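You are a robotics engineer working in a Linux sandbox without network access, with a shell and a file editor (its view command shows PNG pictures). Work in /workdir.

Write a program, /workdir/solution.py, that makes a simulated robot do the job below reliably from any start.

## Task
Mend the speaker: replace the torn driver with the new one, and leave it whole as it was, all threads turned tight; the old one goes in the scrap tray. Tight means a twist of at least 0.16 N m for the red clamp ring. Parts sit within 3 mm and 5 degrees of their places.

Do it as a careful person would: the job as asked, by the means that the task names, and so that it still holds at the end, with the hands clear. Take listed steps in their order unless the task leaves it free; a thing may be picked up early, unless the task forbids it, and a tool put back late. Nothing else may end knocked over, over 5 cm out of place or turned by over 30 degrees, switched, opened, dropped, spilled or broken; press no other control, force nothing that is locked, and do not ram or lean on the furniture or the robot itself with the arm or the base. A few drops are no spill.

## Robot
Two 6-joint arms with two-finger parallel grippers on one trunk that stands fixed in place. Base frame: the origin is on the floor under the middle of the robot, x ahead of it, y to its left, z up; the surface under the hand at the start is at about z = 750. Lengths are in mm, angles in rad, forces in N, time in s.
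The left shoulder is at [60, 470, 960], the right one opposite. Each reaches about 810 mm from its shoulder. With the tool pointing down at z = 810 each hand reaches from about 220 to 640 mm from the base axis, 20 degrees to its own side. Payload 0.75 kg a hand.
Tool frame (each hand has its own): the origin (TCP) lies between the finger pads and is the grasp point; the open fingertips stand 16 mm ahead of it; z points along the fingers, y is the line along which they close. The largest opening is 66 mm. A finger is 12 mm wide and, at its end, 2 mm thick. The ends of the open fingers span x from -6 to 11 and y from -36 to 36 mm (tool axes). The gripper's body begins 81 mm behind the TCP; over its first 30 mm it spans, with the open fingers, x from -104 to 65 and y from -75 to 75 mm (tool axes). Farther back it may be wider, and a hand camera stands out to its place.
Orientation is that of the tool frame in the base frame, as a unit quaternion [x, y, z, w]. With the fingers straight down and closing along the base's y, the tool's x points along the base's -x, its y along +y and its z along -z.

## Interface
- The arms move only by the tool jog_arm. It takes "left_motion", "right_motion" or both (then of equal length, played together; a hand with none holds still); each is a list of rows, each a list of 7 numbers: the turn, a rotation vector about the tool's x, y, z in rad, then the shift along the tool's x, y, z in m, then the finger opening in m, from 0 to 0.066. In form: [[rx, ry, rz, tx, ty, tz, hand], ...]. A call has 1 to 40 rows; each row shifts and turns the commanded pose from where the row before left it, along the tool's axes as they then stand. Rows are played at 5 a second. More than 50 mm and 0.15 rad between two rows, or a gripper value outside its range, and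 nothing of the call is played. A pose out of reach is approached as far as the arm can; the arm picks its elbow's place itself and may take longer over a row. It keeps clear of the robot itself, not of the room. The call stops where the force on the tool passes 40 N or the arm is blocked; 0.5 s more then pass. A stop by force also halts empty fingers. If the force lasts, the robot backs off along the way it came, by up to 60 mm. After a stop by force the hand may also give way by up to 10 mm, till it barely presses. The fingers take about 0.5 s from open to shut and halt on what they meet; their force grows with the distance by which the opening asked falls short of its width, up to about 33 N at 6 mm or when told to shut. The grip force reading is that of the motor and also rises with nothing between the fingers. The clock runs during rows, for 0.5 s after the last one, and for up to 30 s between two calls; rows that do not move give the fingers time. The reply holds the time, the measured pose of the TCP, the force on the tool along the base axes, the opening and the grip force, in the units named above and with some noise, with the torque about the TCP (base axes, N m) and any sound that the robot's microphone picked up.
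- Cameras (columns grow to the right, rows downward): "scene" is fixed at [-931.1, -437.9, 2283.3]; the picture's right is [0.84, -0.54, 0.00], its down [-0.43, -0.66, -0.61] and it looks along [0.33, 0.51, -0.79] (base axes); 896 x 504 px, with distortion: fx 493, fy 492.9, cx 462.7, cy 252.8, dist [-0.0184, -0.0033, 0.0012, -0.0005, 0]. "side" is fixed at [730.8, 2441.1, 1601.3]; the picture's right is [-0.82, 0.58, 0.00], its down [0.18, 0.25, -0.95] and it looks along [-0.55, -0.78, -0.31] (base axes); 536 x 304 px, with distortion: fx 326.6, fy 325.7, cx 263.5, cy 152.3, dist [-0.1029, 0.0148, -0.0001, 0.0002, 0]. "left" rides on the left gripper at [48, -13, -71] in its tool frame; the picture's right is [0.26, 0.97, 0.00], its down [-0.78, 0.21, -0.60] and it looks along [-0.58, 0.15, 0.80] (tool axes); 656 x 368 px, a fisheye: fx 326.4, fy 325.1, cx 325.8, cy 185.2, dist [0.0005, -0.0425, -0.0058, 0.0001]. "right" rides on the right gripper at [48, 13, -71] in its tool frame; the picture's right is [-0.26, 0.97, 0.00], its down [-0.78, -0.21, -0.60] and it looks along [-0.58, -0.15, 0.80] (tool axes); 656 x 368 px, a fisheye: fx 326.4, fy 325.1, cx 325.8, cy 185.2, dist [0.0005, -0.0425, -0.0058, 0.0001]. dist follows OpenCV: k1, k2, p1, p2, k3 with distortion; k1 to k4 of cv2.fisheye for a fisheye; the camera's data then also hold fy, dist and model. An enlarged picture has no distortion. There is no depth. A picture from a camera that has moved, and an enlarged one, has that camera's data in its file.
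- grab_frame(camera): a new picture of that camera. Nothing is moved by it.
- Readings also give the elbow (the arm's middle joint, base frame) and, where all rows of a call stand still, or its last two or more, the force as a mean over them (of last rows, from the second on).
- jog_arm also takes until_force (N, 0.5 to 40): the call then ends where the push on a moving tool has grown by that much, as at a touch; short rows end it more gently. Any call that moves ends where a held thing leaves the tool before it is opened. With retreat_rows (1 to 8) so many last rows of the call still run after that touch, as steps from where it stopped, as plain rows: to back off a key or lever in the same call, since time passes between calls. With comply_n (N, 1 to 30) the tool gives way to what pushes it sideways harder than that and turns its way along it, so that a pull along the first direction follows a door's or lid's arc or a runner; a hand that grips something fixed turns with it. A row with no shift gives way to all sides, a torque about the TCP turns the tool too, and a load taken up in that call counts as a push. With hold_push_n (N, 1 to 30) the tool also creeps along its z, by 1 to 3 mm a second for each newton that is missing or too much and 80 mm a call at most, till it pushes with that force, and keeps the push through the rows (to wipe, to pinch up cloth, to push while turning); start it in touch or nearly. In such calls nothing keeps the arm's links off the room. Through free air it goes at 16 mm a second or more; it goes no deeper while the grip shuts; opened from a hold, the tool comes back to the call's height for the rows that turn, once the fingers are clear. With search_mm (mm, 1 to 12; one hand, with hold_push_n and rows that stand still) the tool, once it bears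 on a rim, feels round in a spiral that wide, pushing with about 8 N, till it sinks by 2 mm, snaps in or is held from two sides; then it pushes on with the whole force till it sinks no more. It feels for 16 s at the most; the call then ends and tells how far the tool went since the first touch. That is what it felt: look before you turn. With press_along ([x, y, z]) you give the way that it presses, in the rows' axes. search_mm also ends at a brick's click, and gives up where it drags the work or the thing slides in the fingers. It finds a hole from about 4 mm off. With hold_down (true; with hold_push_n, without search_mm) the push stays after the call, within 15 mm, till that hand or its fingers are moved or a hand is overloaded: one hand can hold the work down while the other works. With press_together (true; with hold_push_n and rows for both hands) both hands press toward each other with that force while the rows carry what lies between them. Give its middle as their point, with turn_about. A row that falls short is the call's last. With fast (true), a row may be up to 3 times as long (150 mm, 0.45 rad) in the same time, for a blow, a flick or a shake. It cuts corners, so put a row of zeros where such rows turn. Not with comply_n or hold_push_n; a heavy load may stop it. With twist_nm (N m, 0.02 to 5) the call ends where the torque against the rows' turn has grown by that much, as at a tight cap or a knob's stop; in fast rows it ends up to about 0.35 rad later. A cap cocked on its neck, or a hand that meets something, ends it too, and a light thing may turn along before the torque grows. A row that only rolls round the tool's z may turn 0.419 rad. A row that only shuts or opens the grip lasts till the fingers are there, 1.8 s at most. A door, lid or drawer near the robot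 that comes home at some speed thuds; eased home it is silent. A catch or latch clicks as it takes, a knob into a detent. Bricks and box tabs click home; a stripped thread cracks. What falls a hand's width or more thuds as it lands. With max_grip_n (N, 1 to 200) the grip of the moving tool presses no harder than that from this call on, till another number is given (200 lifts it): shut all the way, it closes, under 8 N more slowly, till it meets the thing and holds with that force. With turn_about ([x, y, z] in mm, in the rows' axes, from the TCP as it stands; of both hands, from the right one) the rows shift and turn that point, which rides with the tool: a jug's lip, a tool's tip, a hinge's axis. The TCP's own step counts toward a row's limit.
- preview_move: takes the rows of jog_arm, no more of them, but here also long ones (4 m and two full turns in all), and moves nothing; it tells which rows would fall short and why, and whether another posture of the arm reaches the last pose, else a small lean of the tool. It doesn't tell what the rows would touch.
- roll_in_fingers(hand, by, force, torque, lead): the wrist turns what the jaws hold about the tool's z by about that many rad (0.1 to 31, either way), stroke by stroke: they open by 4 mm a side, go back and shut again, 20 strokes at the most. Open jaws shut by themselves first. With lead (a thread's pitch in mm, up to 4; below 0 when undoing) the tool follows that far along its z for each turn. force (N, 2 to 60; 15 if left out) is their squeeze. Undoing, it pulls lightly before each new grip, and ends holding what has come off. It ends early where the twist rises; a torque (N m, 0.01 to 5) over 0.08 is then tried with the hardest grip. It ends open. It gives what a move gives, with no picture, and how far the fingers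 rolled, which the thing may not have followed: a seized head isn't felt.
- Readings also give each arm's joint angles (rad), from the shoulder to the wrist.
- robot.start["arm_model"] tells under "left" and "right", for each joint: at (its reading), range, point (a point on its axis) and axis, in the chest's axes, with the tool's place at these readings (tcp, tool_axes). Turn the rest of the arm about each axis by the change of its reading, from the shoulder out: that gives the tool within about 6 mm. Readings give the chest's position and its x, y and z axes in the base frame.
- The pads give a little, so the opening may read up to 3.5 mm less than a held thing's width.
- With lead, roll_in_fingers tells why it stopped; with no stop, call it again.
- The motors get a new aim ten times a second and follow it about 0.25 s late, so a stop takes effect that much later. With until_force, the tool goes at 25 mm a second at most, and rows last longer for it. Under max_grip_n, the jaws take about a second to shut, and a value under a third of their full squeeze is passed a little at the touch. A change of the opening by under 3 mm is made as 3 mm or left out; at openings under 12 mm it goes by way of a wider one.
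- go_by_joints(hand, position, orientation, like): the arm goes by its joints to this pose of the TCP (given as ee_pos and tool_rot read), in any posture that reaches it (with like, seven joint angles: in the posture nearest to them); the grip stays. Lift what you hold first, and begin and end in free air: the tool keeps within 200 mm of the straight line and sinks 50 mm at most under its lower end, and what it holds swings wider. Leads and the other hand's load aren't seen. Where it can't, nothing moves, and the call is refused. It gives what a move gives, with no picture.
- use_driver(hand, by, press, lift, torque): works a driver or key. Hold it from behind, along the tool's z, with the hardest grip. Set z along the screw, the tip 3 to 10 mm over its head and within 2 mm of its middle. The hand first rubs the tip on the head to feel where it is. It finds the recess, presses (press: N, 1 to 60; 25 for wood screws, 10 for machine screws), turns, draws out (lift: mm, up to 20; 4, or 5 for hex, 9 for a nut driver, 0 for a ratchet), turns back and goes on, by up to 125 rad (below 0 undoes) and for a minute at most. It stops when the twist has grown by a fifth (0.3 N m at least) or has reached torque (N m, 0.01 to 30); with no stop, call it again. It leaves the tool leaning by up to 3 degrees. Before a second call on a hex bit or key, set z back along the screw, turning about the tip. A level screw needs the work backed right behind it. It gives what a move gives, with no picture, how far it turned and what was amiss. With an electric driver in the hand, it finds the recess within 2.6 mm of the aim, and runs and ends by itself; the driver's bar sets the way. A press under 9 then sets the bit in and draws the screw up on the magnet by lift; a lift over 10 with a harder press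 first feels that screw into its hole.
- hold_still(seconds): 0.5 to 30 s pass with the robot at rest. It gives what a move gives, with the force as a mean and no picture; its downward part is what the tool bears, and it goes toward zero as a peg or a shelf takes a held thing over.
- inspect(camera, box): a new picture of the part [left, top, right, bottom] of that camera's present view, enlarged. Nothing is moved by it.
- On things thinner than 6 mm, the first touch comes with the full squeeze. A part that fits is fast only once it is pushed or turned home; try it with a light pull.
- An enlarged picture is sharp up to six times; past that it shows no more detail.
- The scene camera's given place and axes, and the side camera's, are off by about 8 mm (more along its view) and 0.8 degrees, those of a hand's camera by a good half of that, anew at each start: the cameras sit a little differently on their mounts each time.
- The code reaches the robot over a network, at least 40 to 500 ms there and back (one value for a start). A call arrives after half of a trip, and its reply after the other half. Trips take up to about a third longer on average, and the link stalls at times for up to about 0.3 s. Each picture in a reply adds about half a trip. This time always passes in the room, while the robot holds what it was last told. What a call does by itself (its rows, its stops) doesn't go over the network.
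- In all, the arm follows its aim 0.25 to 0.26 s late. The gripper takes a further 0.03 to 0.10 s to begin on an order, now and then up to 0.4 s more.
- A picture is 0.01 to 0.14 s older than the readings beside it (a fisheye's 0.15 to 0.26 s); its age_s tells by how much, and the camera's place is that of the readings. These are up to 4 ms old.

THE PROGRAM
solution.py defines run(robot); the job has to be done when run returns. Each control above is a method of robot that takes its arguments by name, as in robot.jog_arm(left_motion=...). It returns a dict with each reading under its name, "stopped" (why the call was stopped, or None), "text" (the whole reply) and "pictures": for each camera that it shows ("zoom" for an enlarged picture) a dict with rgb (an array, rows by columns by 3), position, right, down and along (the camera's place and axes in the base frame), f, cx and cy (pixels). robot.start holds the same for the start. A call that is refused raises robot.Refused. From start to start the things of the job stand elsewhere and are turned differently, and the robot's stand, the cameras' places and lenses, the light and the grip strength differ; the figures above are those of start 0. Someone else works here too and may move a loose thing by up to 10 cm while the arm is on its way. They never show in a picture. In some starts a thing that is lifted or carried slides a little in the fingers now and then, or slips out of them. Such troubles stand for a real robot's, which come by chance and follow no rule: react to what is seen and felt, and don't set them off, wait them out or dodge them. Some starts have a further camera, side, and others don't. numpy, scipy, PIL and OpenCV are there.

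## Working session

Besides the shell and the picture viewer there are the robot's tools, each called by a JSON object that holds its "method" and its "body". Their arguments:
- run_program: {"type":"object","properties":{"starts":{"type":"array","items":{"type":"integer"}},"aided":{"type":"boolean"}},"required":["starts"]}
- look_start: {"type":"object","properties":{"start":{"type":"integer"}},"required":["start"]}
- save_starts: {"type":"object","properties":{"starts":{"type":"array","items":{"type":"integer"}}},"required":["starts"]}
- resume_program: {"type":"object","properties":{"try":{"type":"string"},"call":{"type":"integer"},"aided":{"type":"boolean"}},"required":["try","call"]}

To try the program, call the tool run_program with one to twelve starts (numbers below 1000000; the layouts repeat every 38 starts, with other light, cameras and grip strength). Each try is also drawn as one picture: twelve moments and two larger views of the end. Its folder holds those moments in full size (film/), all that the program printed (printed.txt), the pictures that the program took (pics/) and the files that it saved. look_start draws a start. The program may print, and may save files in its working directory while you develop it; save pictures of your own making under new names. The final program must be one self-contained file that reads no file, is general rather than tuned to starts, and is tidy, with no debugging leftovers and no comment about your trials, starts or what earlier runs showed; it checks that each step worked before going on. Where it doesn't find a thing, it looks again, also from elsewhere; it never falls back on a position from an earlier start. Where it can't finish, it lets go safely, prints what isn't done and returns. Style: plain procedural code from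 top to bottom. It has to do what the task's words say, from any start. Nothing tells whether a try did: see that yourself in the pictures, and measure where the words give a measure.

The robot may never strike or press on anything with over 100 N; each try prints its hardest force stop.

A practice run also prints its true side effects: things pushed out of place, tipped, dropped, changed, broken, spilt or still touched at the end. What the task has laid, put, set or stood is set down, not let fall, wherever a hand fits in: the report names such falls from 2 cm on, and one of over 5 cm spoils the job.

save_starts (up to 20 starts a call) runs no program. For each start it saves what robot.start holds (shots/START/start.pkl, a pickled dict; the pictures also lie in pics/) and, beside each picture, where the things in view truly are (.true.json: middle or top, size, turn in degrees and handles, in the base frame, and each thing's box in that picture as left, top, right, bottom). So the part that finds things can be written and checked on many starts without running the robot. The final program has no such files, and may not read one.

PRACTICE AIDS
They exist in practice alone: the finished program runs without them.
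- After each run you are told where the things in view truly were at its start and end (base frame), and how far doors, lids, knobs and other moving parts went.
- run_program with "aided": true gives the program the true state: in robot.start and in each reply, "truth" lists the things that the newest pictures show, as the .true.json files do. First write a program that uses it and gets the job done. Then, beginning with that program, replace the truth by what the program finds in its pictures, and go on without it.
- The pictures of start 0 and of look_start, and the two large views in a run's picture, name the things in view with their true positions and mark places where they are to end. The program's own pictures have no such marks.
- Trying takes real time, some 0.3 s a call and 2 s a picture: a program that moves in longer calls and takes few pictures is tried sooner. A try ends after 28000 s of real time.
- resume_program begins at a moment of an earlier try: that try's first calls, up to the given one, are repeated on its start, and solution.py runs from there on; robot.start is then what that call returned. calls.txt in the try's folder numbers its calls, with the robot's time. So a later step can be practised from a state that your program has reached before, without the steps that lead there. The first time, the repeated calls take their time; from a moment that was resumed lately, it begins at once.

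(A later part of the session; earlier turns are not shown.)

```bash
cd /workdir && cat src/c_vis.py src/d_find.py
```

```text
# ---------------------------------------------------------------- pictures

def pixels(picture, X):
    """Pixels of points given in the camera's axes."""
    X = np.atleast_2d(X)
    if picture.get("model") == "fisheye":
        r = np.hypot(X[:, 0], X[:, 1]) + 1e-9
        angle = np.arctan2(r, X[:, 2])
        scale = angle * np.polyval([*picture["dist"][::-1], 1], angle ** 2) / r
    else:
        scale = 1 / np.maximum(X[:, 2], 1e-3)
    return np.c_[picture["cx"] + picture["f"] * X[:, 0] * scale,
                 picture["cy"] + picture.get("fy", picture["f"]) * X[:, 1] * scale]


def sample(image, uv):
    uv = uv.astype(np.float32)
    return cv2.remap(image, uv[..., 0], uv[..., 1], cv2.INTER_LINEAR, borderMode=cv2.BORDER_REPLICATE)


def unseen(picture, uv):
    """Which pixels lie outside the picture or behind the hand."""
    size = np.array(picture["hidden"].shape[::-1])
    outside = ((uv < 2) | (uv > size - 3)).any(-1)
    outside |= np.hypot(uv[..., 0] - picture["cx"], uv[..., 1] - picture["cy"]) > 0.98 * picture["f"]
    return outside | (sample(picture["hidden"], uv) > 0)


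def finger_corners(width, side):
    corners = np.array([[9.1, 0, 16], [-0.95, 0, 16], [9.1, 1.5, 16.25], [-0.95, 1.5, 16.25],
                        [13.65, 2.8, -14], [-11.2, 2.8, -14], [15.05, 15.05, -14], [-9.2, 15.05, -14]])
    return (corners + [0, width / 2, 0]) * [1, side, 1]


def cover(picture, points):
    """Mark what lies behind the hull of these points (camera's axes) as hidden."""
    s = np.linspace(0, 1, 6)[:, None, None, None]
    X = (points[:, None] * s + points[None] * (1 - s)).reshape(-1, 3)
    uv = np.clip(pixels(picture, X[X[:, 2] > 8]), -3000, 3000).astype(np.int32)
    if len(uv) > 2:
        hull = cv2.convexHull(uv)
        cv2.fillConvexPoly(picture["hidden"], hull, 1)
        cv2.polylines(picture["hidden"], [hull], True, 1, 5)


def teal(colours):
    red, green, blue = np.moveaxis(colours, -1, 0)
    return (green > 1.3 * red + 4) & (blue > 1.1 * red + 4)


def develop(picture, hand, fingers=True):
    arm = ARM[hand]
    picture = dict(picture, hand=hand, q=arm["q"].copy())
    picture["soft"] = cv2.GaussianBlur(picture["rgb"].astype(np.float32), (0, 0), 0.8)
    picture["mat"] = np.percentile(np.r_[picture["soft"][teal(picture["soft"]), 1], 255], 70)  # how bright its green is
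    picture["hidden"] = np.zeros(picture["rgb"].shape[:2], np.uint8)
    for side in (1, -1) if fingers else ():
        corners = finger_corners(arm["width"], side)
        corners[4:] += 1.3 * (corners[4:] - corners[:4])
        cover(picture, put(inv(arm["mount"]), corners))
    return picture


def eye(picture):
    return true_camera(picture["hand"], picture["q"])


def photo(hand):
    return develop(ROBOT["robot"].grab_frame(camera=hand)["pictures"][hand], hand)


# ---------------------------------------------------------------- fitting outlines
# An outline is a table of edge samples: point, tangent, outward direction, and the
# mix of red, green and blue that grows from inside to outside.

def straight(a, b, outward, colour, step=2.0, trim=1.5):
    a, b = np.array(a, float), np.array(b, float)
    length = np.linalg.norm(b - a)
    trim = min(trim, length / 3)
    s = np.linspace(trim, length - trim, max(2, int(length / step)))[:, None] / length
    return np.hstack([a + (b - a) * s, np.tile([*(b - a) / length, *outward, *colour], (len(s), 1))])


def circle(radius, colour, count=60):
    angle = np.arange(count) * 2 * np.pi / count
    out = np.c_[np.cos(angle), np.sin(angle), 0 * angle]
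    return np.hstack([out * radius, np.cross(UP, out), out, np.tile(colour, (count, 1))])


def rectangle(a, b, colour, trim=2.5):
    return np.vstack([straight([-a, s * b, 0], [a, s * b, 0], [0, s, 0], colour, trim=trim) for s in (1, -1)]
                     + [straight([s * a, -b, 0], [s * a, b, 0], [s, 0, 0], colour, trim=trim) for s in (1, -1)])


def silhouette(corners, viewer, colour, step=2.0, trim=1.5, open_end=()):
    rays = corners - viewer
    ahead = (rays / np.linalg.norm(rays, axis=1)[:, None]).mean(0)
    across = np.linalg.svd(ahead[None])[2][1:]
    ring = ConvexHull(rays @ across.T / (rays @ ahead)[:, None]).vertices
    parts = []
    for i, j in zip(ring, np.roll(ring, -1)):
        if i not in open_end or j not in open_end:
            normal = np.cross(rays[i], rays[j])
            normal *= -np.sign(normal @ ahead) / np.linalg.norm(normal)
            parts.append(straight(corners[i], corners[j], normal, colour, step, trim))
    return np.vstack(parts)


def find_edges(picture, T, outline, reach, least):
    """For each sample: the strongest edge across it within reach (mm), its normal, whether found, whether in view."""
    X = put(T, outline[:, :3])
    uv = pixels(picture, X)
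    along = pixels(picture, put(T, outline[:, :3] + 0.05 * outline[:, 3:6])) - uv
    along /= np.linalg.norm(along, axis=1)[:, None] + 1e-12
    normal = np.c_[along[:, 1], -along[:, 0]]
    outward = pixels(picture, put(T, outline[:, :3] + 0.05 * outline[:, 6:9])) - uv
    normal *= np.where((outward * normal).sum(1) < 0, -1, 1)[:, None]
    half = int(np.ceil(max(2.5, reach * picture["f"] / np.median(np.linalg.norm(X, axis=1))))) + 2
    steps = np.arange(-half, half + 1)
    spots = uv[:, None] + steps[None, :, None] * normal[:, None]
    colours = sum(sample(picture["soft"], spots + k * along[:, None]) for k in range(-2, 3)) / 5
    on_white = (colours[:, -1, :2] > picture["mat"] * np.array([1.3, 1.15])).all(1)
    slope = np.gradient((colours * np.where(on_white[:, None], [0, 1, 0], outline[:, 9:12])[:, None]).sum(2), axis=1)
    blind = unseen(picture, spots)
    k = np.argmax((np.where(blind, 0, slope) * (1 - 0.5 * (steps / half) ** 2))[:, 1:-1], 1) + 1
    i = np.arange(len(k))
    a, b, c = slope[i, k - 1], slope[i, k], slope[i, k + 1]
    in_view = ~blind[:, half] & (X[:, 2] > 5)
    found = in_view & (b >= least) & (b >= a) & (b >= c) & ~blind[i, k]
    offset = steps[k] + 0.5 * (a - c) / np.minimum(a - 2 * b + c, -1e-6)
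    return uv + offset[:, None] * normal, normal, found, in_view


def fit(picture, guess, shape, reaches, doubt, least=2.0, prior=None):
    """Fit a shape (a function of the viewer's place that gives its outline); poses are in the camera's axes."""
    T, prior = guess, guess if prior is None else prior
    hold = np.asarray(doubt, float) ** -2
    for reach in reaches:
        outline = shape(inv(T)[:3, 3])
        edges, normal, found, in_view = find_edges(picture, T, outline, reach, least)
        if found.sum() < 12:
            return {"pose": T, "match": 0.0, "shown": 0.0, "outline": outline}
        points, edges, normal = outline[found, :3], edges[found], normal[found]
        per_mm = picture["f"] / np.median(np.linalg.norm(put(T, points), axis=1))
        for share in (0.5, 0.35, 0.25, 0.2, 0.15, 0.15):
            r, *moved = [((pixels(picture, put(T @ nudge(d), points)) - edges) * normal).sum(1)
                         for d in np.vstack([np.zeros(6), 1e-4 * np.eye(6)])]
            J = (np.array(moved) - r).T / 1e-4
            width = max(0.5, share * reach * per_mm)
            weight = (1 + (r / width) ** 2) ** -2 / (2 * width) ** 2
            firmness = J.T @ (J * weight[:, None])
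            T = T @ nudge(-np.linalg.solve(firmness + np.diag(hold),
                                           J.T @ (weight * r) + hold * gap_between(prior, T)))
    close = np.abs(r) < max(1.0, 0.35 * per_mm)
    return {"pose": T, "match": close.sum() / in_view.sum(), "shown": in_view.mean(),
            "firmness": firmness, "outline": outline}


def find_mount(picture):
    """Find the camera's true place on the hand from the fingers' outlines."""
    hand = picture["hand"]

    def fingers(viewer):
        return np.vstack([silhouette(finger_corners(ARM[hand]["width"], side), viewer, (0.33, 0.33, 0.33),
                                     0.7, 0.7, (4, 5, 6, 7)) for side in (1, -1)])

    given = inv(MOUNT[hand])
    fits = [fit(picture, given @ shift(x, y, 0), fingers, (6, 4, 2, 1, 0.5), [5] * 3 + [0.006] * 3, prior=given)
            for x in (0, -6, 6) for y in (0, -6, 6)]
    best = max(fits, key=lambda f: f["match"])
    if best["match"] > 0.6:
        ARM[hand]["mount"] = inv(best["pose"])
    return best["match"]


# ---------------------------------------------------------------- calibration
# A hand's fault holds six joint offsets, six sags and what is left of its camera's misplacement.

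FAULT_SIZE = np.array([0.02, 0.02, 0.02, 0.06, 0.03, 0.06, 1e-5, 0.01, 0.01, 0.01, 0.01, 1e-5,
                       0.3, 0.3, 0.3, 0.004, 0.004, 0.004])
SIGHT_NOISE = np.array([0.25, 0.25, 0.3, 0.002, 0.002, 0.002])


def spot_pose(spot):
    return upright(spot[0], spot[1], MAT + HEIGHT["speaker"], spot[2])


def add_sighting(picture, result, spot):
    """Note a sighting of the closed speaker, which stands at spot (x, y, yaw)."""
    spread = np.linalg.inv(result["firmness"] * 4 + np.diag([1e-4] * 3 + [1e-2] * 3)) + np.diag(SIGHT_NOISE ** 2)
    ROBOT["sightings"].append({"hand": picture["hand"], "q": picture["q"], "pose": result["pose"], "spot": spot,
                               "weight": np.linalg.cholesky(np.linalg.inv(spread)).T})


def adjust():
    """Fit both arms' faults and the speaker's spots to all sightings."""
    spots = {id(sight["spot"]): sight["spot"] for sight in ROBOT["sightings"]}
    hold = np.r_[FAULT_SIZE, FAULT_SIZE, np.tile([1e3, 1e3, 10], len(spots))] ** -2
    for rounds in range(7):
        normal, pull = np.diag(hold), np.zeros(len(hold))
        pull[:36] = hold[:36] * np.r_[ARM["left"]["fault"], ARM["right"]["fault"]]
        for sight in ROBOT["sightings"]:
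            r, J = sight_error(sight)
            first = 36 + 3 * list(spots).index(id(sight["spot"]))
            columns = np.r_[18 * HANDS.index(sight["hand"]) + np.arange(18), first + np.arange(3)]
            trust = 1 if rounds < 3 else 1 / (1 + r @ r / 30)
            normal[np.ix_(columns, columns)] += trust * J.T @ J
            pull[columns] += trust * J.T @ r
        step = -np.linalg.solve(normal, pull)
        for k, hand in enumerate(HANDS):
            ARM[hand]["fault"] = ARM[hand]["fault"] + step[18 * k:18 * k + 18]
        for k, spot in enumerate(spots.values()):
            spot += step[36 + 3 * k:39 + 3 * k]


def sight_error(sight):
    """A sighting's weighted error, and how the hand's fault and the thing's place change it."""
    hand, q = sight["hand"], sight["q"]
    T, J = true_tool(hand, q)
    camera, thing = true_camera(hand, q), spot_pose(sight["spot"])
    R, view = thing[:3, :3], camera[:3, :3]
    joints = np.vstack([J[:3] + np.cross(J[3:].T, thing[:3, 3] - T[:3, 3]).T, J[3:]])
    mount = np.block([[view, np.cross(view.T, thing[:3, 3] - camera[:3, 3]).T], [np.zeros((3, 3)), view]])
    moves = np.hstack([-joints, -joints * J[2] / 500, -mount, np.eye(6)[:, [0, 1, 5]]])
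    moves = np.vstack([R.T @ moves[:3], R.T @ moves[3:]])
    return sight["weight"] @ gap_between(camera @ sight["pose"], thing), sight["weight"] @ moves


# ---------------------------------------------------------------- the things

HALF = {"speaker": (60, 30), "housing": (60, 30), "grille": (60, 30), "tray": (50, 40),
        "ring": (23, 23), "old driver": (18, 18), "new driver": (18, 18)}
HEIGHT = {"speaker": 56, "housing": 30, "grille": 26, "tray": 22, "ring": 18.5, "old driver": 24, "new driver": 24}
WIDTH = {"speaker": 59.5, "housing": 59.5, "grille": 59, "ring": 44, "old driver": 34.5, "new driver": 34.5}  # as gripped
ROUND = ("ring", "old driver", "new driver")
BOSS = -22.0                             # the threaded boss lies this far along the housing
SEAT = {"new driver": ("housing", shift(BOSS, 0, 19)),  # what takes a part, and where the part's top lies from its top
        "ring": ("housing", shift(BOSS, 0, 21.5)),
        "grille": ("housing", shift(0, 0, 26)),
        "old driver": ("tray", shift(0, 0, 6))}
AREA = (250, 650, -460, 360)             # the part of the table that is searched: x from, to, y from, to


def seat_of(name):
    host, seat = SEAT[name]
    return PLACE[host] @ seat


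def held(hand):
    """The pose of what a hand holds."""
    return where(hand) @ ARM[hand]["grasp"]


def outline(name, viewer):
    """The edges of a thing's top face as they show from a viewer's place."""
    if name == "ring":
        return np.vstack([circle(22.8, (-1, 1, 0)), circle(15.8, (1, -1, 0))])
    if name in ROUND:
        near = np.linalg.norm(viewer) < 215
        return np.vstack([circle(17.95 if near else 12.5, (-1, 0, 0)), circle(15.9, (0.33, 0.33, 0.33))])
    if name == "tray":
        return rectangle(50, 40, (-1, 0, 0), trim=8)
    edges = rectangle(60, 30, (-1, 0, 0))
    if name == "housing":
        facing = ((viewer - edges[:, :3]) * edges[:, 6:9]).sum(1) > 0
        edges[:, 9:] = np.where(facing[:, None], (-0.7, -0.3, 0), (-1, 1, 0))
        rays = (viewer - edges[:, :3]) / max(viewer[2], 30)
        passes = [np.hypot(*(edges[:, :2] + z * rays[:, :2] - [BOSS, 0]).T) for z in (10, 22)]
        edges = edges[np.minimum(*passes) > 24]
    return edges


def corners(name):
    """Points round a thing's top and foot."""
    a, b = HALF[name]
    rim = circle(a, UP, 16)[:, :3] if name in ROUND else rectangle(a, b, UP, trim=0)[::4, :3]
    rim = rim if name in ROUND else np.vstack([rim, [[x, y, 0] for x in (a, -a) for y in (b, -b)]])
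    return np.vstack([rim, rim - HEIGHT[name] * UP])


def tint(picture, pose, radius, z=0.0):
    """The median colour on a circle about a thing's axis."""
    uv = pixels(picture, put(pose, circle(radius, UP, 24)[:, :3] + z * UP))
    shows = ~unseen(picture, uv[None])[0]
    return np.median(sample(picture["soft"], uv[None])[0][shows | ~shows.any()], axis=0) + 1


def right_colour(picture, name, pose):
    if name == "ring":
        red, green, blue = tint(picture, pose, 19.3)
        return red > 1.6 * max(green, blue)
    if name in ROUND:
        cone, surround, rim = tint(picture, pose, 9, -2), tint(picture, pose, 14.5), tint(picture, pose, 17)
        yellow = cone[2] / cone[0] < 0.5 * rim[2] / rim[0]
        return cone[0] > 1.2 * surround[0] and yellow == (name == "new driver")
    red, green, blue = tint(picture, pose @ shift(25 * (name == "housing"), 0, 0), 22)
    if name == "tray":
        return red > 1.5 * green
    darkest, brightest = (0.0, 0.85) if name == "housing" else (0.5, 1.45)
    return 0.7 * green < red < 1.5 * green and darkest < green / picture["mat"] < brightest


def amid_mat(picture, name, pose):
    """Whether the mat shows round a thing, as it does not round the leaflet's pictures."""
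    a, b = HALF[name]
    uv = pixels(picture, put(pose, rectangle(a + 25, b + 25, UP)[:, :3] - HEIGHT[name] * UP))[None]
    return name in ROUND or teal(sample(picture["soft"], uv))[~unseen(picture, uv)].sum() > 0.2 * uv.shape[1]


def proposals(picture, name, z, guess, within):
    """The likeliest poses of a thing whose top lies at this height."""
    grid = np.mgrid[AREA[0]:AREA[1]:2, AREA[2]:AREA[3]:2, z:z + 1][..., 0].transpose(1, 2, 0)
    uv = pixels(picture, put(inv(eye(picture)), grid.reshape(-1, 3))).reshape(*grid.shape[:2], 2)
    dx, dy = np.gradient(sample(picture["soft"], uv), axis=(0, 1))
    blur = 0.6 if name in ROUND else 1.2
    cos, sin, total = [cv2.GaussianBlur(a.sum(2), (0, 0), blur) for a in (dx * dx - dy * dy, 2 * dx * dy, dx * dx + dy * dy)]
    weight = (~unseen(picture, uv) / (total + 20)).astype(np.float32)
    edges = outline(name, 1000 * UP)
    yaws = [0.0] if name in ROUND else np.arange(-np.pi, 0, np.pi / 45)
    scores = []
    for yaw in yaws:
        cells = tuple(np.round(put(upright(0, 0, 0, yaw), edges[:, :3])[:, :2] / 2 + 35).astype(int).T)
        angle = 2 * (np.arctan2(edges[:, 7], edges[:, 6]) + yaw)
        score = 0
        for field, values in ((cos, np.cos(angle)), (sin, np.sin(angle))):
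            kernel = np.zeros((71, 71), np.float32)
            np.add.at(kernel, cells, values / len(edges))
            score = score + cv2.filter2D(field * weight, -1, kernel, borderType=cv2.BORDER_CONSTANT)
        scores.append(score)
    best, turn = np.max(scores, axis=0), np.argmax(scores, axis=0)
    near = guess is None or np.linalg.norm(grid[..., :2] - guess[:2, 3], axis=2) < within
    peaks = np.argwhere((best == cv2.dilate(best, np.ones((5, 5)))) & (best > 0.15) & near)
    peaks = sorted(peaks, key=lambda p: -best[tuple(p)])[:8]
    return [upright(*grid[i, j], yaws[turn[i, j]]) for i, j in peaks]


def match(picture, name, guess, doubt):
    """Fit a thing near a guessed pose. The result's "place" is its pose in the base frame."""
    camera, best = eye(picture), None
    doubt = [*doubt[:5], 1e-4 if name in ROUND else doubt[5]]
    for reaches in ((1.5, 1, 0.8), (3, 2, 1.2, 0.8)) if name in ROUND else ((2, 1.5, 1, 0.7), (7, 4, 2, 1, 0.7)):
        result = fit(picture, inv(camera) @ guess, lambda viewer: outline(name, viewer), reaches, doubt,
                     1.5 if name == "housing" else 2.5)
        result["place"] = camera @ result["pose"]
        if result["shown"] < 0.45 or not right_colour(picture, name, result["pose"]):
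            result["match"] = 0.0
        best = result if best is None or result["match"] > best["match"] + 0.03 else best
        if best["match"] > 0.93:
            break
    return best


def detect(picture, name, guess=None, within=np.inf, rough=False):
    """Find a standing thing in a picture, within some distance of a guess; rough is for an uncalibrated arm."""
    heights = [MAT + HEIGHT[name]]
    if guess is not None and abs(guess[2, 3] - heights[0]) > 10:
        heights.append(guess[2, 3])
    doubt = [20, 20, 20, 0.1, 0.1, 0.1] if rough else [10, 10, 4, 0.008, 0.008, 0.1]
    if picture.get("partly"):
        doubt[2:5] = 0.1, 0.002, 0.002

    def tried(start):
        result = match(picture, name, start, doubt)
        place = result["place"]
        twins = [other for other, T in PLACE.items() if other != name and HALF[other] == HALF[name]
                 and distance(T, place) < 1.6 * HALF[name][1] and abs(T[2, 3] - place[2, 3]) < 15]
        off = abs(place[2, 3] - start[2, 3]) > (40 if rough else 10) or tilt_of(place) > 0.2
        if guess is not None and distance(guess, place) < 25:
            sure = result["match"] > (0.5 if start is guess else 0.65)
        else:
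            sure = result["match"] > 0.8 and result["shown"] > 0.65 and amid_mat(picture, name, result["pose"])
        return [result] if sure and not off and not twins else []

    results = [] if guess is None else tried(guess)
    if not results or results[0]["match"] < 0.85:
        results += [result for z in heights for start in proposals(picture, name, z, guess, within) for result in tried(start)]
    best = max(results, key=lambda r: r["match"] * r["shown"] ** 0.3, default=None)
    if best and guess is not None:
        turn = wrap(yaw_of(guess) - yaw_of(best["place"]))
        turn = turn if name in ROUND else np.pi * (abs(turn) > np.pi / 2)
        best["pose"], best["place"] = [best[key] @ upright(0, 0, 0, turn) for key in ("pose", "place")]
    return best


def lies_on(name, host):
    """Whether a thing lies on or in another."""
    x, y, _ = np.abs(gap_between(PLACE[host], PLACE[name])[:3])
    return name != host and x < HALF[host][0] and y < HALF[host][1] and PLACE[name][2, 3] > PLACE[host][2, 3]


def note(name, T):
    """Note a thing's place; what lies on it goes with it."""
    for rider in [rider for rider in PLACE if name in PLACE and lies_on(rider, name) and name in ("housing", "tray")]:
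        PLACE[rider] = T @ inv(PLACE[name]) @ PLACE[rider]
    PLACE[name] = T


def see(hand, name, picture=None, within=20):
    """Take a picture from where the hand is and note a standing thing's place. Tells how well it showed."""
    picture = picture or photo(hand)
    arm = ARM[hand]
    if arm["holds"]:
        picture = dict(picture, hidden=picture["hidden"].copy(), partly=True)
        cover(picture, put(inv(arm["mount"]) @ arm["grasp"], corners(arm["holds"])))
    result = detect(picture, name, PLACE[name], within)
    if result:
        note(name, level(result["place"]))
    return result["match"] if result else 0.0


def see_held(hand, picture=None):
    """Measure how the held thing sits in the fingers. Tells whether it showed."""
    arm = ARM[hand]
    picture = picture or photo(hand)
    best, score = None, 0.55
    for dx, dz, tilt in [(0, 0, 0)] + [(x, z, t) for t in (0, -0.2, 0.2) for z in (0, 4) for x in (0, -4, 4)]:
        start = where(hand) @ shift(dx, 0, dz + 14) @ frame(rot([0, tilt, 0])) @ shift(0, 0, -14) @ arm["grasp"]
        result = match(picture, arm["holds"], start, [6, 6, 6, 0.02, 0.02, 0.02])
        grasp = inv(where(hand)) @ result["place"]
        merit = result["match"] - 0.015 * np.linalg.norm(grasp[:3, 3] - arm["grasp"][:3, 3])
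        if merit > score and abs(grasp[1, 3]) < 1.4:
            best, score = grasp, merit
        if score > 0.82:
            break
    if best is not None:
        arm["grasp"] = best
    return best is not None


def viewpoint(hand, name, heading, lean=0.0, away=None):
    """A pose from which the hand's camera has a thing in plain view, leaning as far as the reach asks."""
    away = away or (175 if name in ROUND else 200)
    radial = bearing(hand, PLACE[name])
    for extra in np.arange(0, 0.9, 0.1):
        T = tool((0, 0, 0), heading + np.clip(2 * extra - 0.4, 0, 0.8) * wrap(radial - heading), min(lean + extra, 0.6))
        camera = PLACE[name][:3, 3] - (away + 150 * extra) * T[:3, :3] @ [-0.46, 0.11 * SIDE[hand], 0.88]
        T[:3, 3] = camera - T[:3, :3] @ MOUNT[hand][:3, 3]
        if easy(hand, aloft(T)):
            return aloft(T)
    return None


def look_at(hand, name, heading=None):
    """Go and look at a thing. Tells whether it showed."""
    T = viewpoint(hand, name, bearing(hand, PLACE[name]) if heading is None else heading)
    if T is None:
        return False
    park(OTHER[hand])
    travel(hand, T)
    return see(hand, name, None, 130)


# Overview poses for the left hand (x, y, z, heading, lean); the right hand's are mirrored.
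OVERVIEWS = [(310, 230, 1060, -0.2, 0), (440, 230, 1040, -0.2, 0), (330, 140, 960, -0.3, 0.1),
             (400, 300, 950, -1.2, 0.2), (300, 260, 950, 0, 0), (450, 180, 940, -0.6, 0)]


def overviews(count=len(OVERVIEWS)):
    """Pictures of the mat from one pose after the other."""
    for first in range(0, count, 2):
        for hand in HANDS:
            if not ARM[hand]["holds"]:
                park(OTHER[hand])
                for x, y, z, heading, lean in OVERVIEWS[first:first + 2]:
                    travel(hand, tool((x, SIDE[hand] * y, z), SIDE[hand] * heading, lean))
                    yield photo(hand)


def locate(name, pictures=(), rough=False):
    """Find a thing anywhere on the mat: in these pictures, else in new ones."""
    results = [detect(picture, name, PLACE.get(name), rough=rough) for picture in pictures]
    results = [result for result in results if result]
    for picture in () if results else overviews():
        results = [result for result in [detect(picture, name, PLACE.get(name), rough=rough)] if result]
        if results:
            break
    if not results:
        raise RuntimeError("the %s is nowhere to be seen" % name)
    place = level(max(results, key=lambda r: r["match"] * r["shown"] / np.linalg.norm(r["pose"][:3, 3]))["place"])
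    note(name, raised(place, MAT + HEIGHT[name] - place[2, 3]) if rough else place)


def calibrate(hand):
    """Look at the closed speaker from several sides to learn the arm's faults. Gives the pictures."""
    pictures, spot = [], None
    views = [(0, 0.1, 240), (0.9, 0.1, 200), (-0.9, 0.1, 200), (0, 0.35, 190), (-0.4, -0.1, 170), (0.4, 0.2, 260)]
    park(OTHER[hand])
    for turn, lean, away in 2 * views:
        T = viewpoint(hand, "speaker", bearing(hand, PLACE["speaker"]) + turn, lean, away)
        if T is None:
            continue
        travel(hand, T)
        picture = photo(hand)
        result = detect(picture, "speaker", PLACE["speaker"], 130, rough=True)
        if result is None:
            locate("speaker", rough=True)
            continue
        if spot is None or distance(result["place"], spot_pose(spot)) > 8 + 12 / len(pictures):
            spot = np.r_[result["place"][:2, 3], yaw_of(result["place"])]
        add_sighting(picture, result, spot)
        adjust()
        PLACE["speaker"] = spot_pose(spot)
        pictures.append(picture)
        if sum(sight["spot"] is spot for sight in ROBOT["sightings"]) == 5:
            return pictures
    raise RuntimeError("the %s camera cannot make out the speaker" % hand)


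def survey():
    """Calibrate both arms, find the things and map the bare mat."""
    for hand in HANDS:
        find_mount(develop(ROBOT["lens"][hand], hand, fingers=False))
    pictures = list(overviews(2))
    locate("speaker", pictures, rough=True)
    for hand in HANDS[::-1]:
        pictures += calibrate(hand)
    first, last = [[s["spot"] for s in ROBOT["sightings"] if s["hand"] == hand][-1] for hand in HANDS[::-1]]
    if distance(spot_pose(first), spot_pose(last)) < 30 and abs(wrap(first[2] - last[2])) < 0.08:
        for sight in ROBOT["sightings"]:
            sight["spot"] = last if sight["spot"] is first else sight["spot"]
        adjust()
    PLACE["speaker"] = ROBOT["home"] = spot_pose(last)
    locate("new driver", pictures[:4])
    locate("tray", pictures[:4])
    map_mat(pictures)
```

```bash
cd /workdir && cat src/e_plan.py
```

```text
# ---------------------------------------------------------------- planning

CELLS = np.mgrid[AREA[0]:AREA[1]:4, AREA[2]:AREA[3]:4, MAT:MAT + 1][..., 0].transpose(1, 2, 0)
LEANS = (0.0, 0.3, 0.6)
DEPTH = {"speaker": 35, "housing": 10, "grille": 13, "ring": 11, "old driver": 6.5, "new driver": 6.5}  # of the fingertips
OPENING = {"speaker": 66, "housing": 66, "grille": 66, "ring": 60, "old driver": 54, "new driver": 54}


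def footprint(name, T, margin):
    """The map's cells under a thing."""
    x, y = np.abs(put(inv(T), CELLS)[..., :2]).transpose(2, 0, 1)
    a, b = HALF[name]
    return np.hypot(x, y) < a + margin if name in ROUND else np.hypot(np.maximum(x - a, 0), np.maximum(y - b, 0)) < margin


def map_mat(pictures):
    """Note where the teal mat showed bare, or is covered only by a known thing."""
    seen, bare = np.zeros((2, *CELLS.shape[:2]))
    for picture in pictures:
        uv = pixels(picture, put(inv(eye(picture)), CELLS.reshape(-1, 3))).reshape(*CELLS.shape[:2], 2)
        shows = ~unseen(picture, uv)
        seen += shows
        bare += shows & teal(sample(picture["soft"], uv))
    bare = bare > 0.25 * seen
    for name, T in PLACE.items():
        bare |= footprint(name, T, 8)
    ROBOT["bare"] = cv2.morphologyEx(bare.astype(np.uint8), cv2.MORPH_CLOSE, np.ones((2, 2))) > 0


def relief(*ignored):
    """How high things stand above the mat, cell by cell; what is not bare mat counts as a low obstacle."""
    heights = np.where(ROBOT["bare"], 0.0, 10.0)
    for name, T in PLACE.items():
        if name not in ignored:
            top = T[2, 3] - MAT + (10 if name == "housing" else 0)
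            heights = np.maximum(heights, footprint(name, T, 2) * top)
    return cv2.dilate(heights, np.ones((3, 3)))


def height_under(heights, points):
    cells = np.clip(np.round((points[..., :2] - CELLS[0, 0, :2]) / 4).astype(int), 0, np.array(heights.shape) - 1)
    return heights[cells[..., 0], cells[..., 1]]


def hand_points(opening):
    """Points on the parts of the hand that come lowest, in the tool's axes."""
    half, points = opening / 2, []
    for a, b in (((-3, half, 16), (-12, half + 3, -14)), ((10, half, 16), (14, half + 3, -14)),
                 ((-3, half + 3, 16), (-33, half + 35, -55)), ((10, half + 3, 16), (28, half + 35, -55)),
                 ((55, 0, -74), (55, 24, -74)), ((65, 0, -88), (65, 24, -88)), ((25, 0, -81), (25, 75, -81))):
        points += list(np.linspace(a, b, 8))
    return np.vstack([points, np.multiply(points, [1, -1, 1])])


def workable(hand, T, opening, heights):
    """Whether the hand can come down to this pose from above without meeting anything."""
    if not (easy(hand, T) and easy(hand, aloft(T))):
        return False
    points = put(T, hand_points(opening))
    return (points[:, 2] > MAT + height_under(heights, points) + 2).all()


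def grasp_pose(name, T, turn, lean, along=0.0, depth=None):
    """The tool's pose that has the fingertips at the sides of a thing; turn is from its long axis."""
    tips = put(T, [along, 0, -(depth or DEPTH[name])])
    return tool(tips, yaw_of(T) + turn, lean) @ shift(0 if name == "ring" else -3, 0, -16)


def turns(hand, name, T):
    """The ways round in which a hand may take a thing, the handiest first."""
    ahead = bearing(hand, T) - yaw_of(T)
    if name in ROUND:
        return [ahead + extra for extra in (0, 0.4, -0.4, 0.8, -0.8, 1.2, -1.2)]
    return sorted((turn for turn in (0, np.pi) if abs(wrap(turn - ahead)) < 2.4), key=lambda turn: abs(wrap(turn - ahead)))


def on_mat(name, T):
    return T[2, 3] < MAT + HEIGHT[name] + 3.5


def ways_to_take(hand, name, T, lean, heights):
    """The turns at which a hand can take or leave a thing at this pose; a seat has room round it."""
    return [turn for turn in turns(hand, name, T)
            if workable(hand, grasp_pose(name, T, turn, lean), OPENING[name], heights * on_mat(name, T))]


def direct_leg(name, source, target, leans, heights):
    """How one hand brings a thing from source to target: (hand, lean, turn, target), or None."""
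    for lean in leans:
        for hand in sorted(HANDS, key=lambda hand: stretch(hand, tool(target[:3, 3], 0))):
            ends = ways_to_take(hand, name, target, lean, heights)
            for turn in ways_to_take(hand, name, source, lean, heights) if ends else ():
                if name in ROUND:
                    return hand, lean, turn, target @ upright(0, 0, 0, ends[0] - turn)
                if turn in ends:
                    return hand, lean, turn, target
    return None


def scatter(T):
    """Where a thing may come to stand that is set down at this pose."""
    return (shift(x, y, 0) @ T @ upright(0, 0, 0, turn) for x, y, turn in ((4, 4, 0.04), (4, -4, -0.04), (-3, 0, 0)))


def next_leg(name, target, leans):
    """The first leg of a thing's way to a target, and whether it is the last; else it ends on the bare mat."""
    source, heights = PLACE[name], relief(name)
    first_leans = LEANS if on_mat(name, source) else LEANS[:1]
    leg = direct_leg(name, source, target, [lean for lean in leans if lean in first_leans], heights)
    if leg:
        return leg, True
    for spot in free_spots(name, between(source, target, 0.5)):
        if all(direct_leg(name, T, target, leans, heights) for T in scatter(spot)):
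            leg = direct_leg(name, source, spot, first_leans, heights)
            if leg:
                return leg, False
    raise RuntimeError("no hand can bring the %s to its place" % name)


def free_spots(name, near):
    """Poses at which a thing can stand on bare mat: the roomy ones first, and of these the nearest."""
    room = cv2.distanceTransform((relief(name) == 0).astype(np.uint8), cv2.DIST_L2, 5) * 4
    middles = CELLS[:80:3, ::3].reshape(-1, 3)
    a, b = HALF[name]
    core = corners(name) * [1 - 8 / a, 1 - 8 / b, 0]
    core = np.vstack([core, core / 2])
    spots = []
    for swivel in [0] if name in ROUND else np.arange(-1.2, 1.21, 0.15):
        yaw = yaw_of(near) + swivel
        margin = height_under(room, middles[:, None] + put(upright(0, 0, 0, yaw), core)).min(1) - 8
        cost = np.linalg.norm(middles[:, :2] - near[:2, 3], axis=1) + 70 * abs(swivel) + 6 * np.maximum(0, 25 - margin)
        spots += [(c, x, y, yaw) for c, (x, y, _) in zip(cost[margin > 6], middles[margin > 6])]
    for _, x, y, yaw in sorted(spots):
        yield upright(x, y, MAT + HEIGHT[name], yaw)


def worker_for(speaker, spare=0):
    """The hand that best reaches the boss and the middle of a speaker from straight above, or None."""
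    def strain(hand):
        return max(stretch(hand, tool((*put(speaker, [x, 0, 0])[:2], TRAVEL), 0)) for x in (0, BOSS))

    hand = min(HANDS, key=strain)
    return hand if strain(hand) < REACH - spare else None


def pull_poses(speaker, puller):
    """Both hands lean apart along the speaker: one on the grille, the other below it on the housing."""
    end = SIDE[puller] * np.sign(speaker[1, 0])
    turn = np.pi * (end > 0)
    return {puller: grasp_pose("speaker", speaker, turn, 0.8, 2 * end, 12),
            OTHER[puller]: grasp_pose("speaker", speaker, turn + np.pi, 0.85, -12 * end, 40)}


def puller_for(speaker, heights):
    """The hand that pulls the grille off a speaker at this pose, or None if the job cannot be done there."""
    worker = worker_for(speaker, 10)
    for puller in (worker, OTHER[worker]) if worker else ():
        if all(workable(hand, T, 66, heights) for hand, T in pull_poses(speaker, puller).items()):
            return puller
    return None


def work_spot(name):
    """The nearest pose at which the speaker or its housing is in comfortable reach."""
    heights = relief(name)
    for spare in (55, 35, 10):
        for spot in free_spots(name, PLACE[name]):
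            if all(worker_for(T, spare) and (name == "housing" or puller_for(T, heights)) for T in scatter(spot)):
                return spot
    raise RuntimeError("there is no room to work on the speaker")


def spot_aside(hand):
    """Where the hand can leave what it holds; if possible where one leg leads back to the housing."""
    name, grasp, heights = ARM[hand]["holds"], ARM[hand]["grasp"], relief()
    here, fallback = held(hand), None
    for spot in free_spots(name, here):
        if workable(hand, spot @ inv(grasp), OPENING[name], heights):
            fallback = spot if fallback is None else fallback
            if name not in SEAT or all(direct_leg(name, T, seat_of(name), LEANS[:1], heights) for T in scatter(spot)):
                return spot
    if fallback is None:
        raise RuntimeError("there is no room to put the %s down" % name)
    return fallback
```

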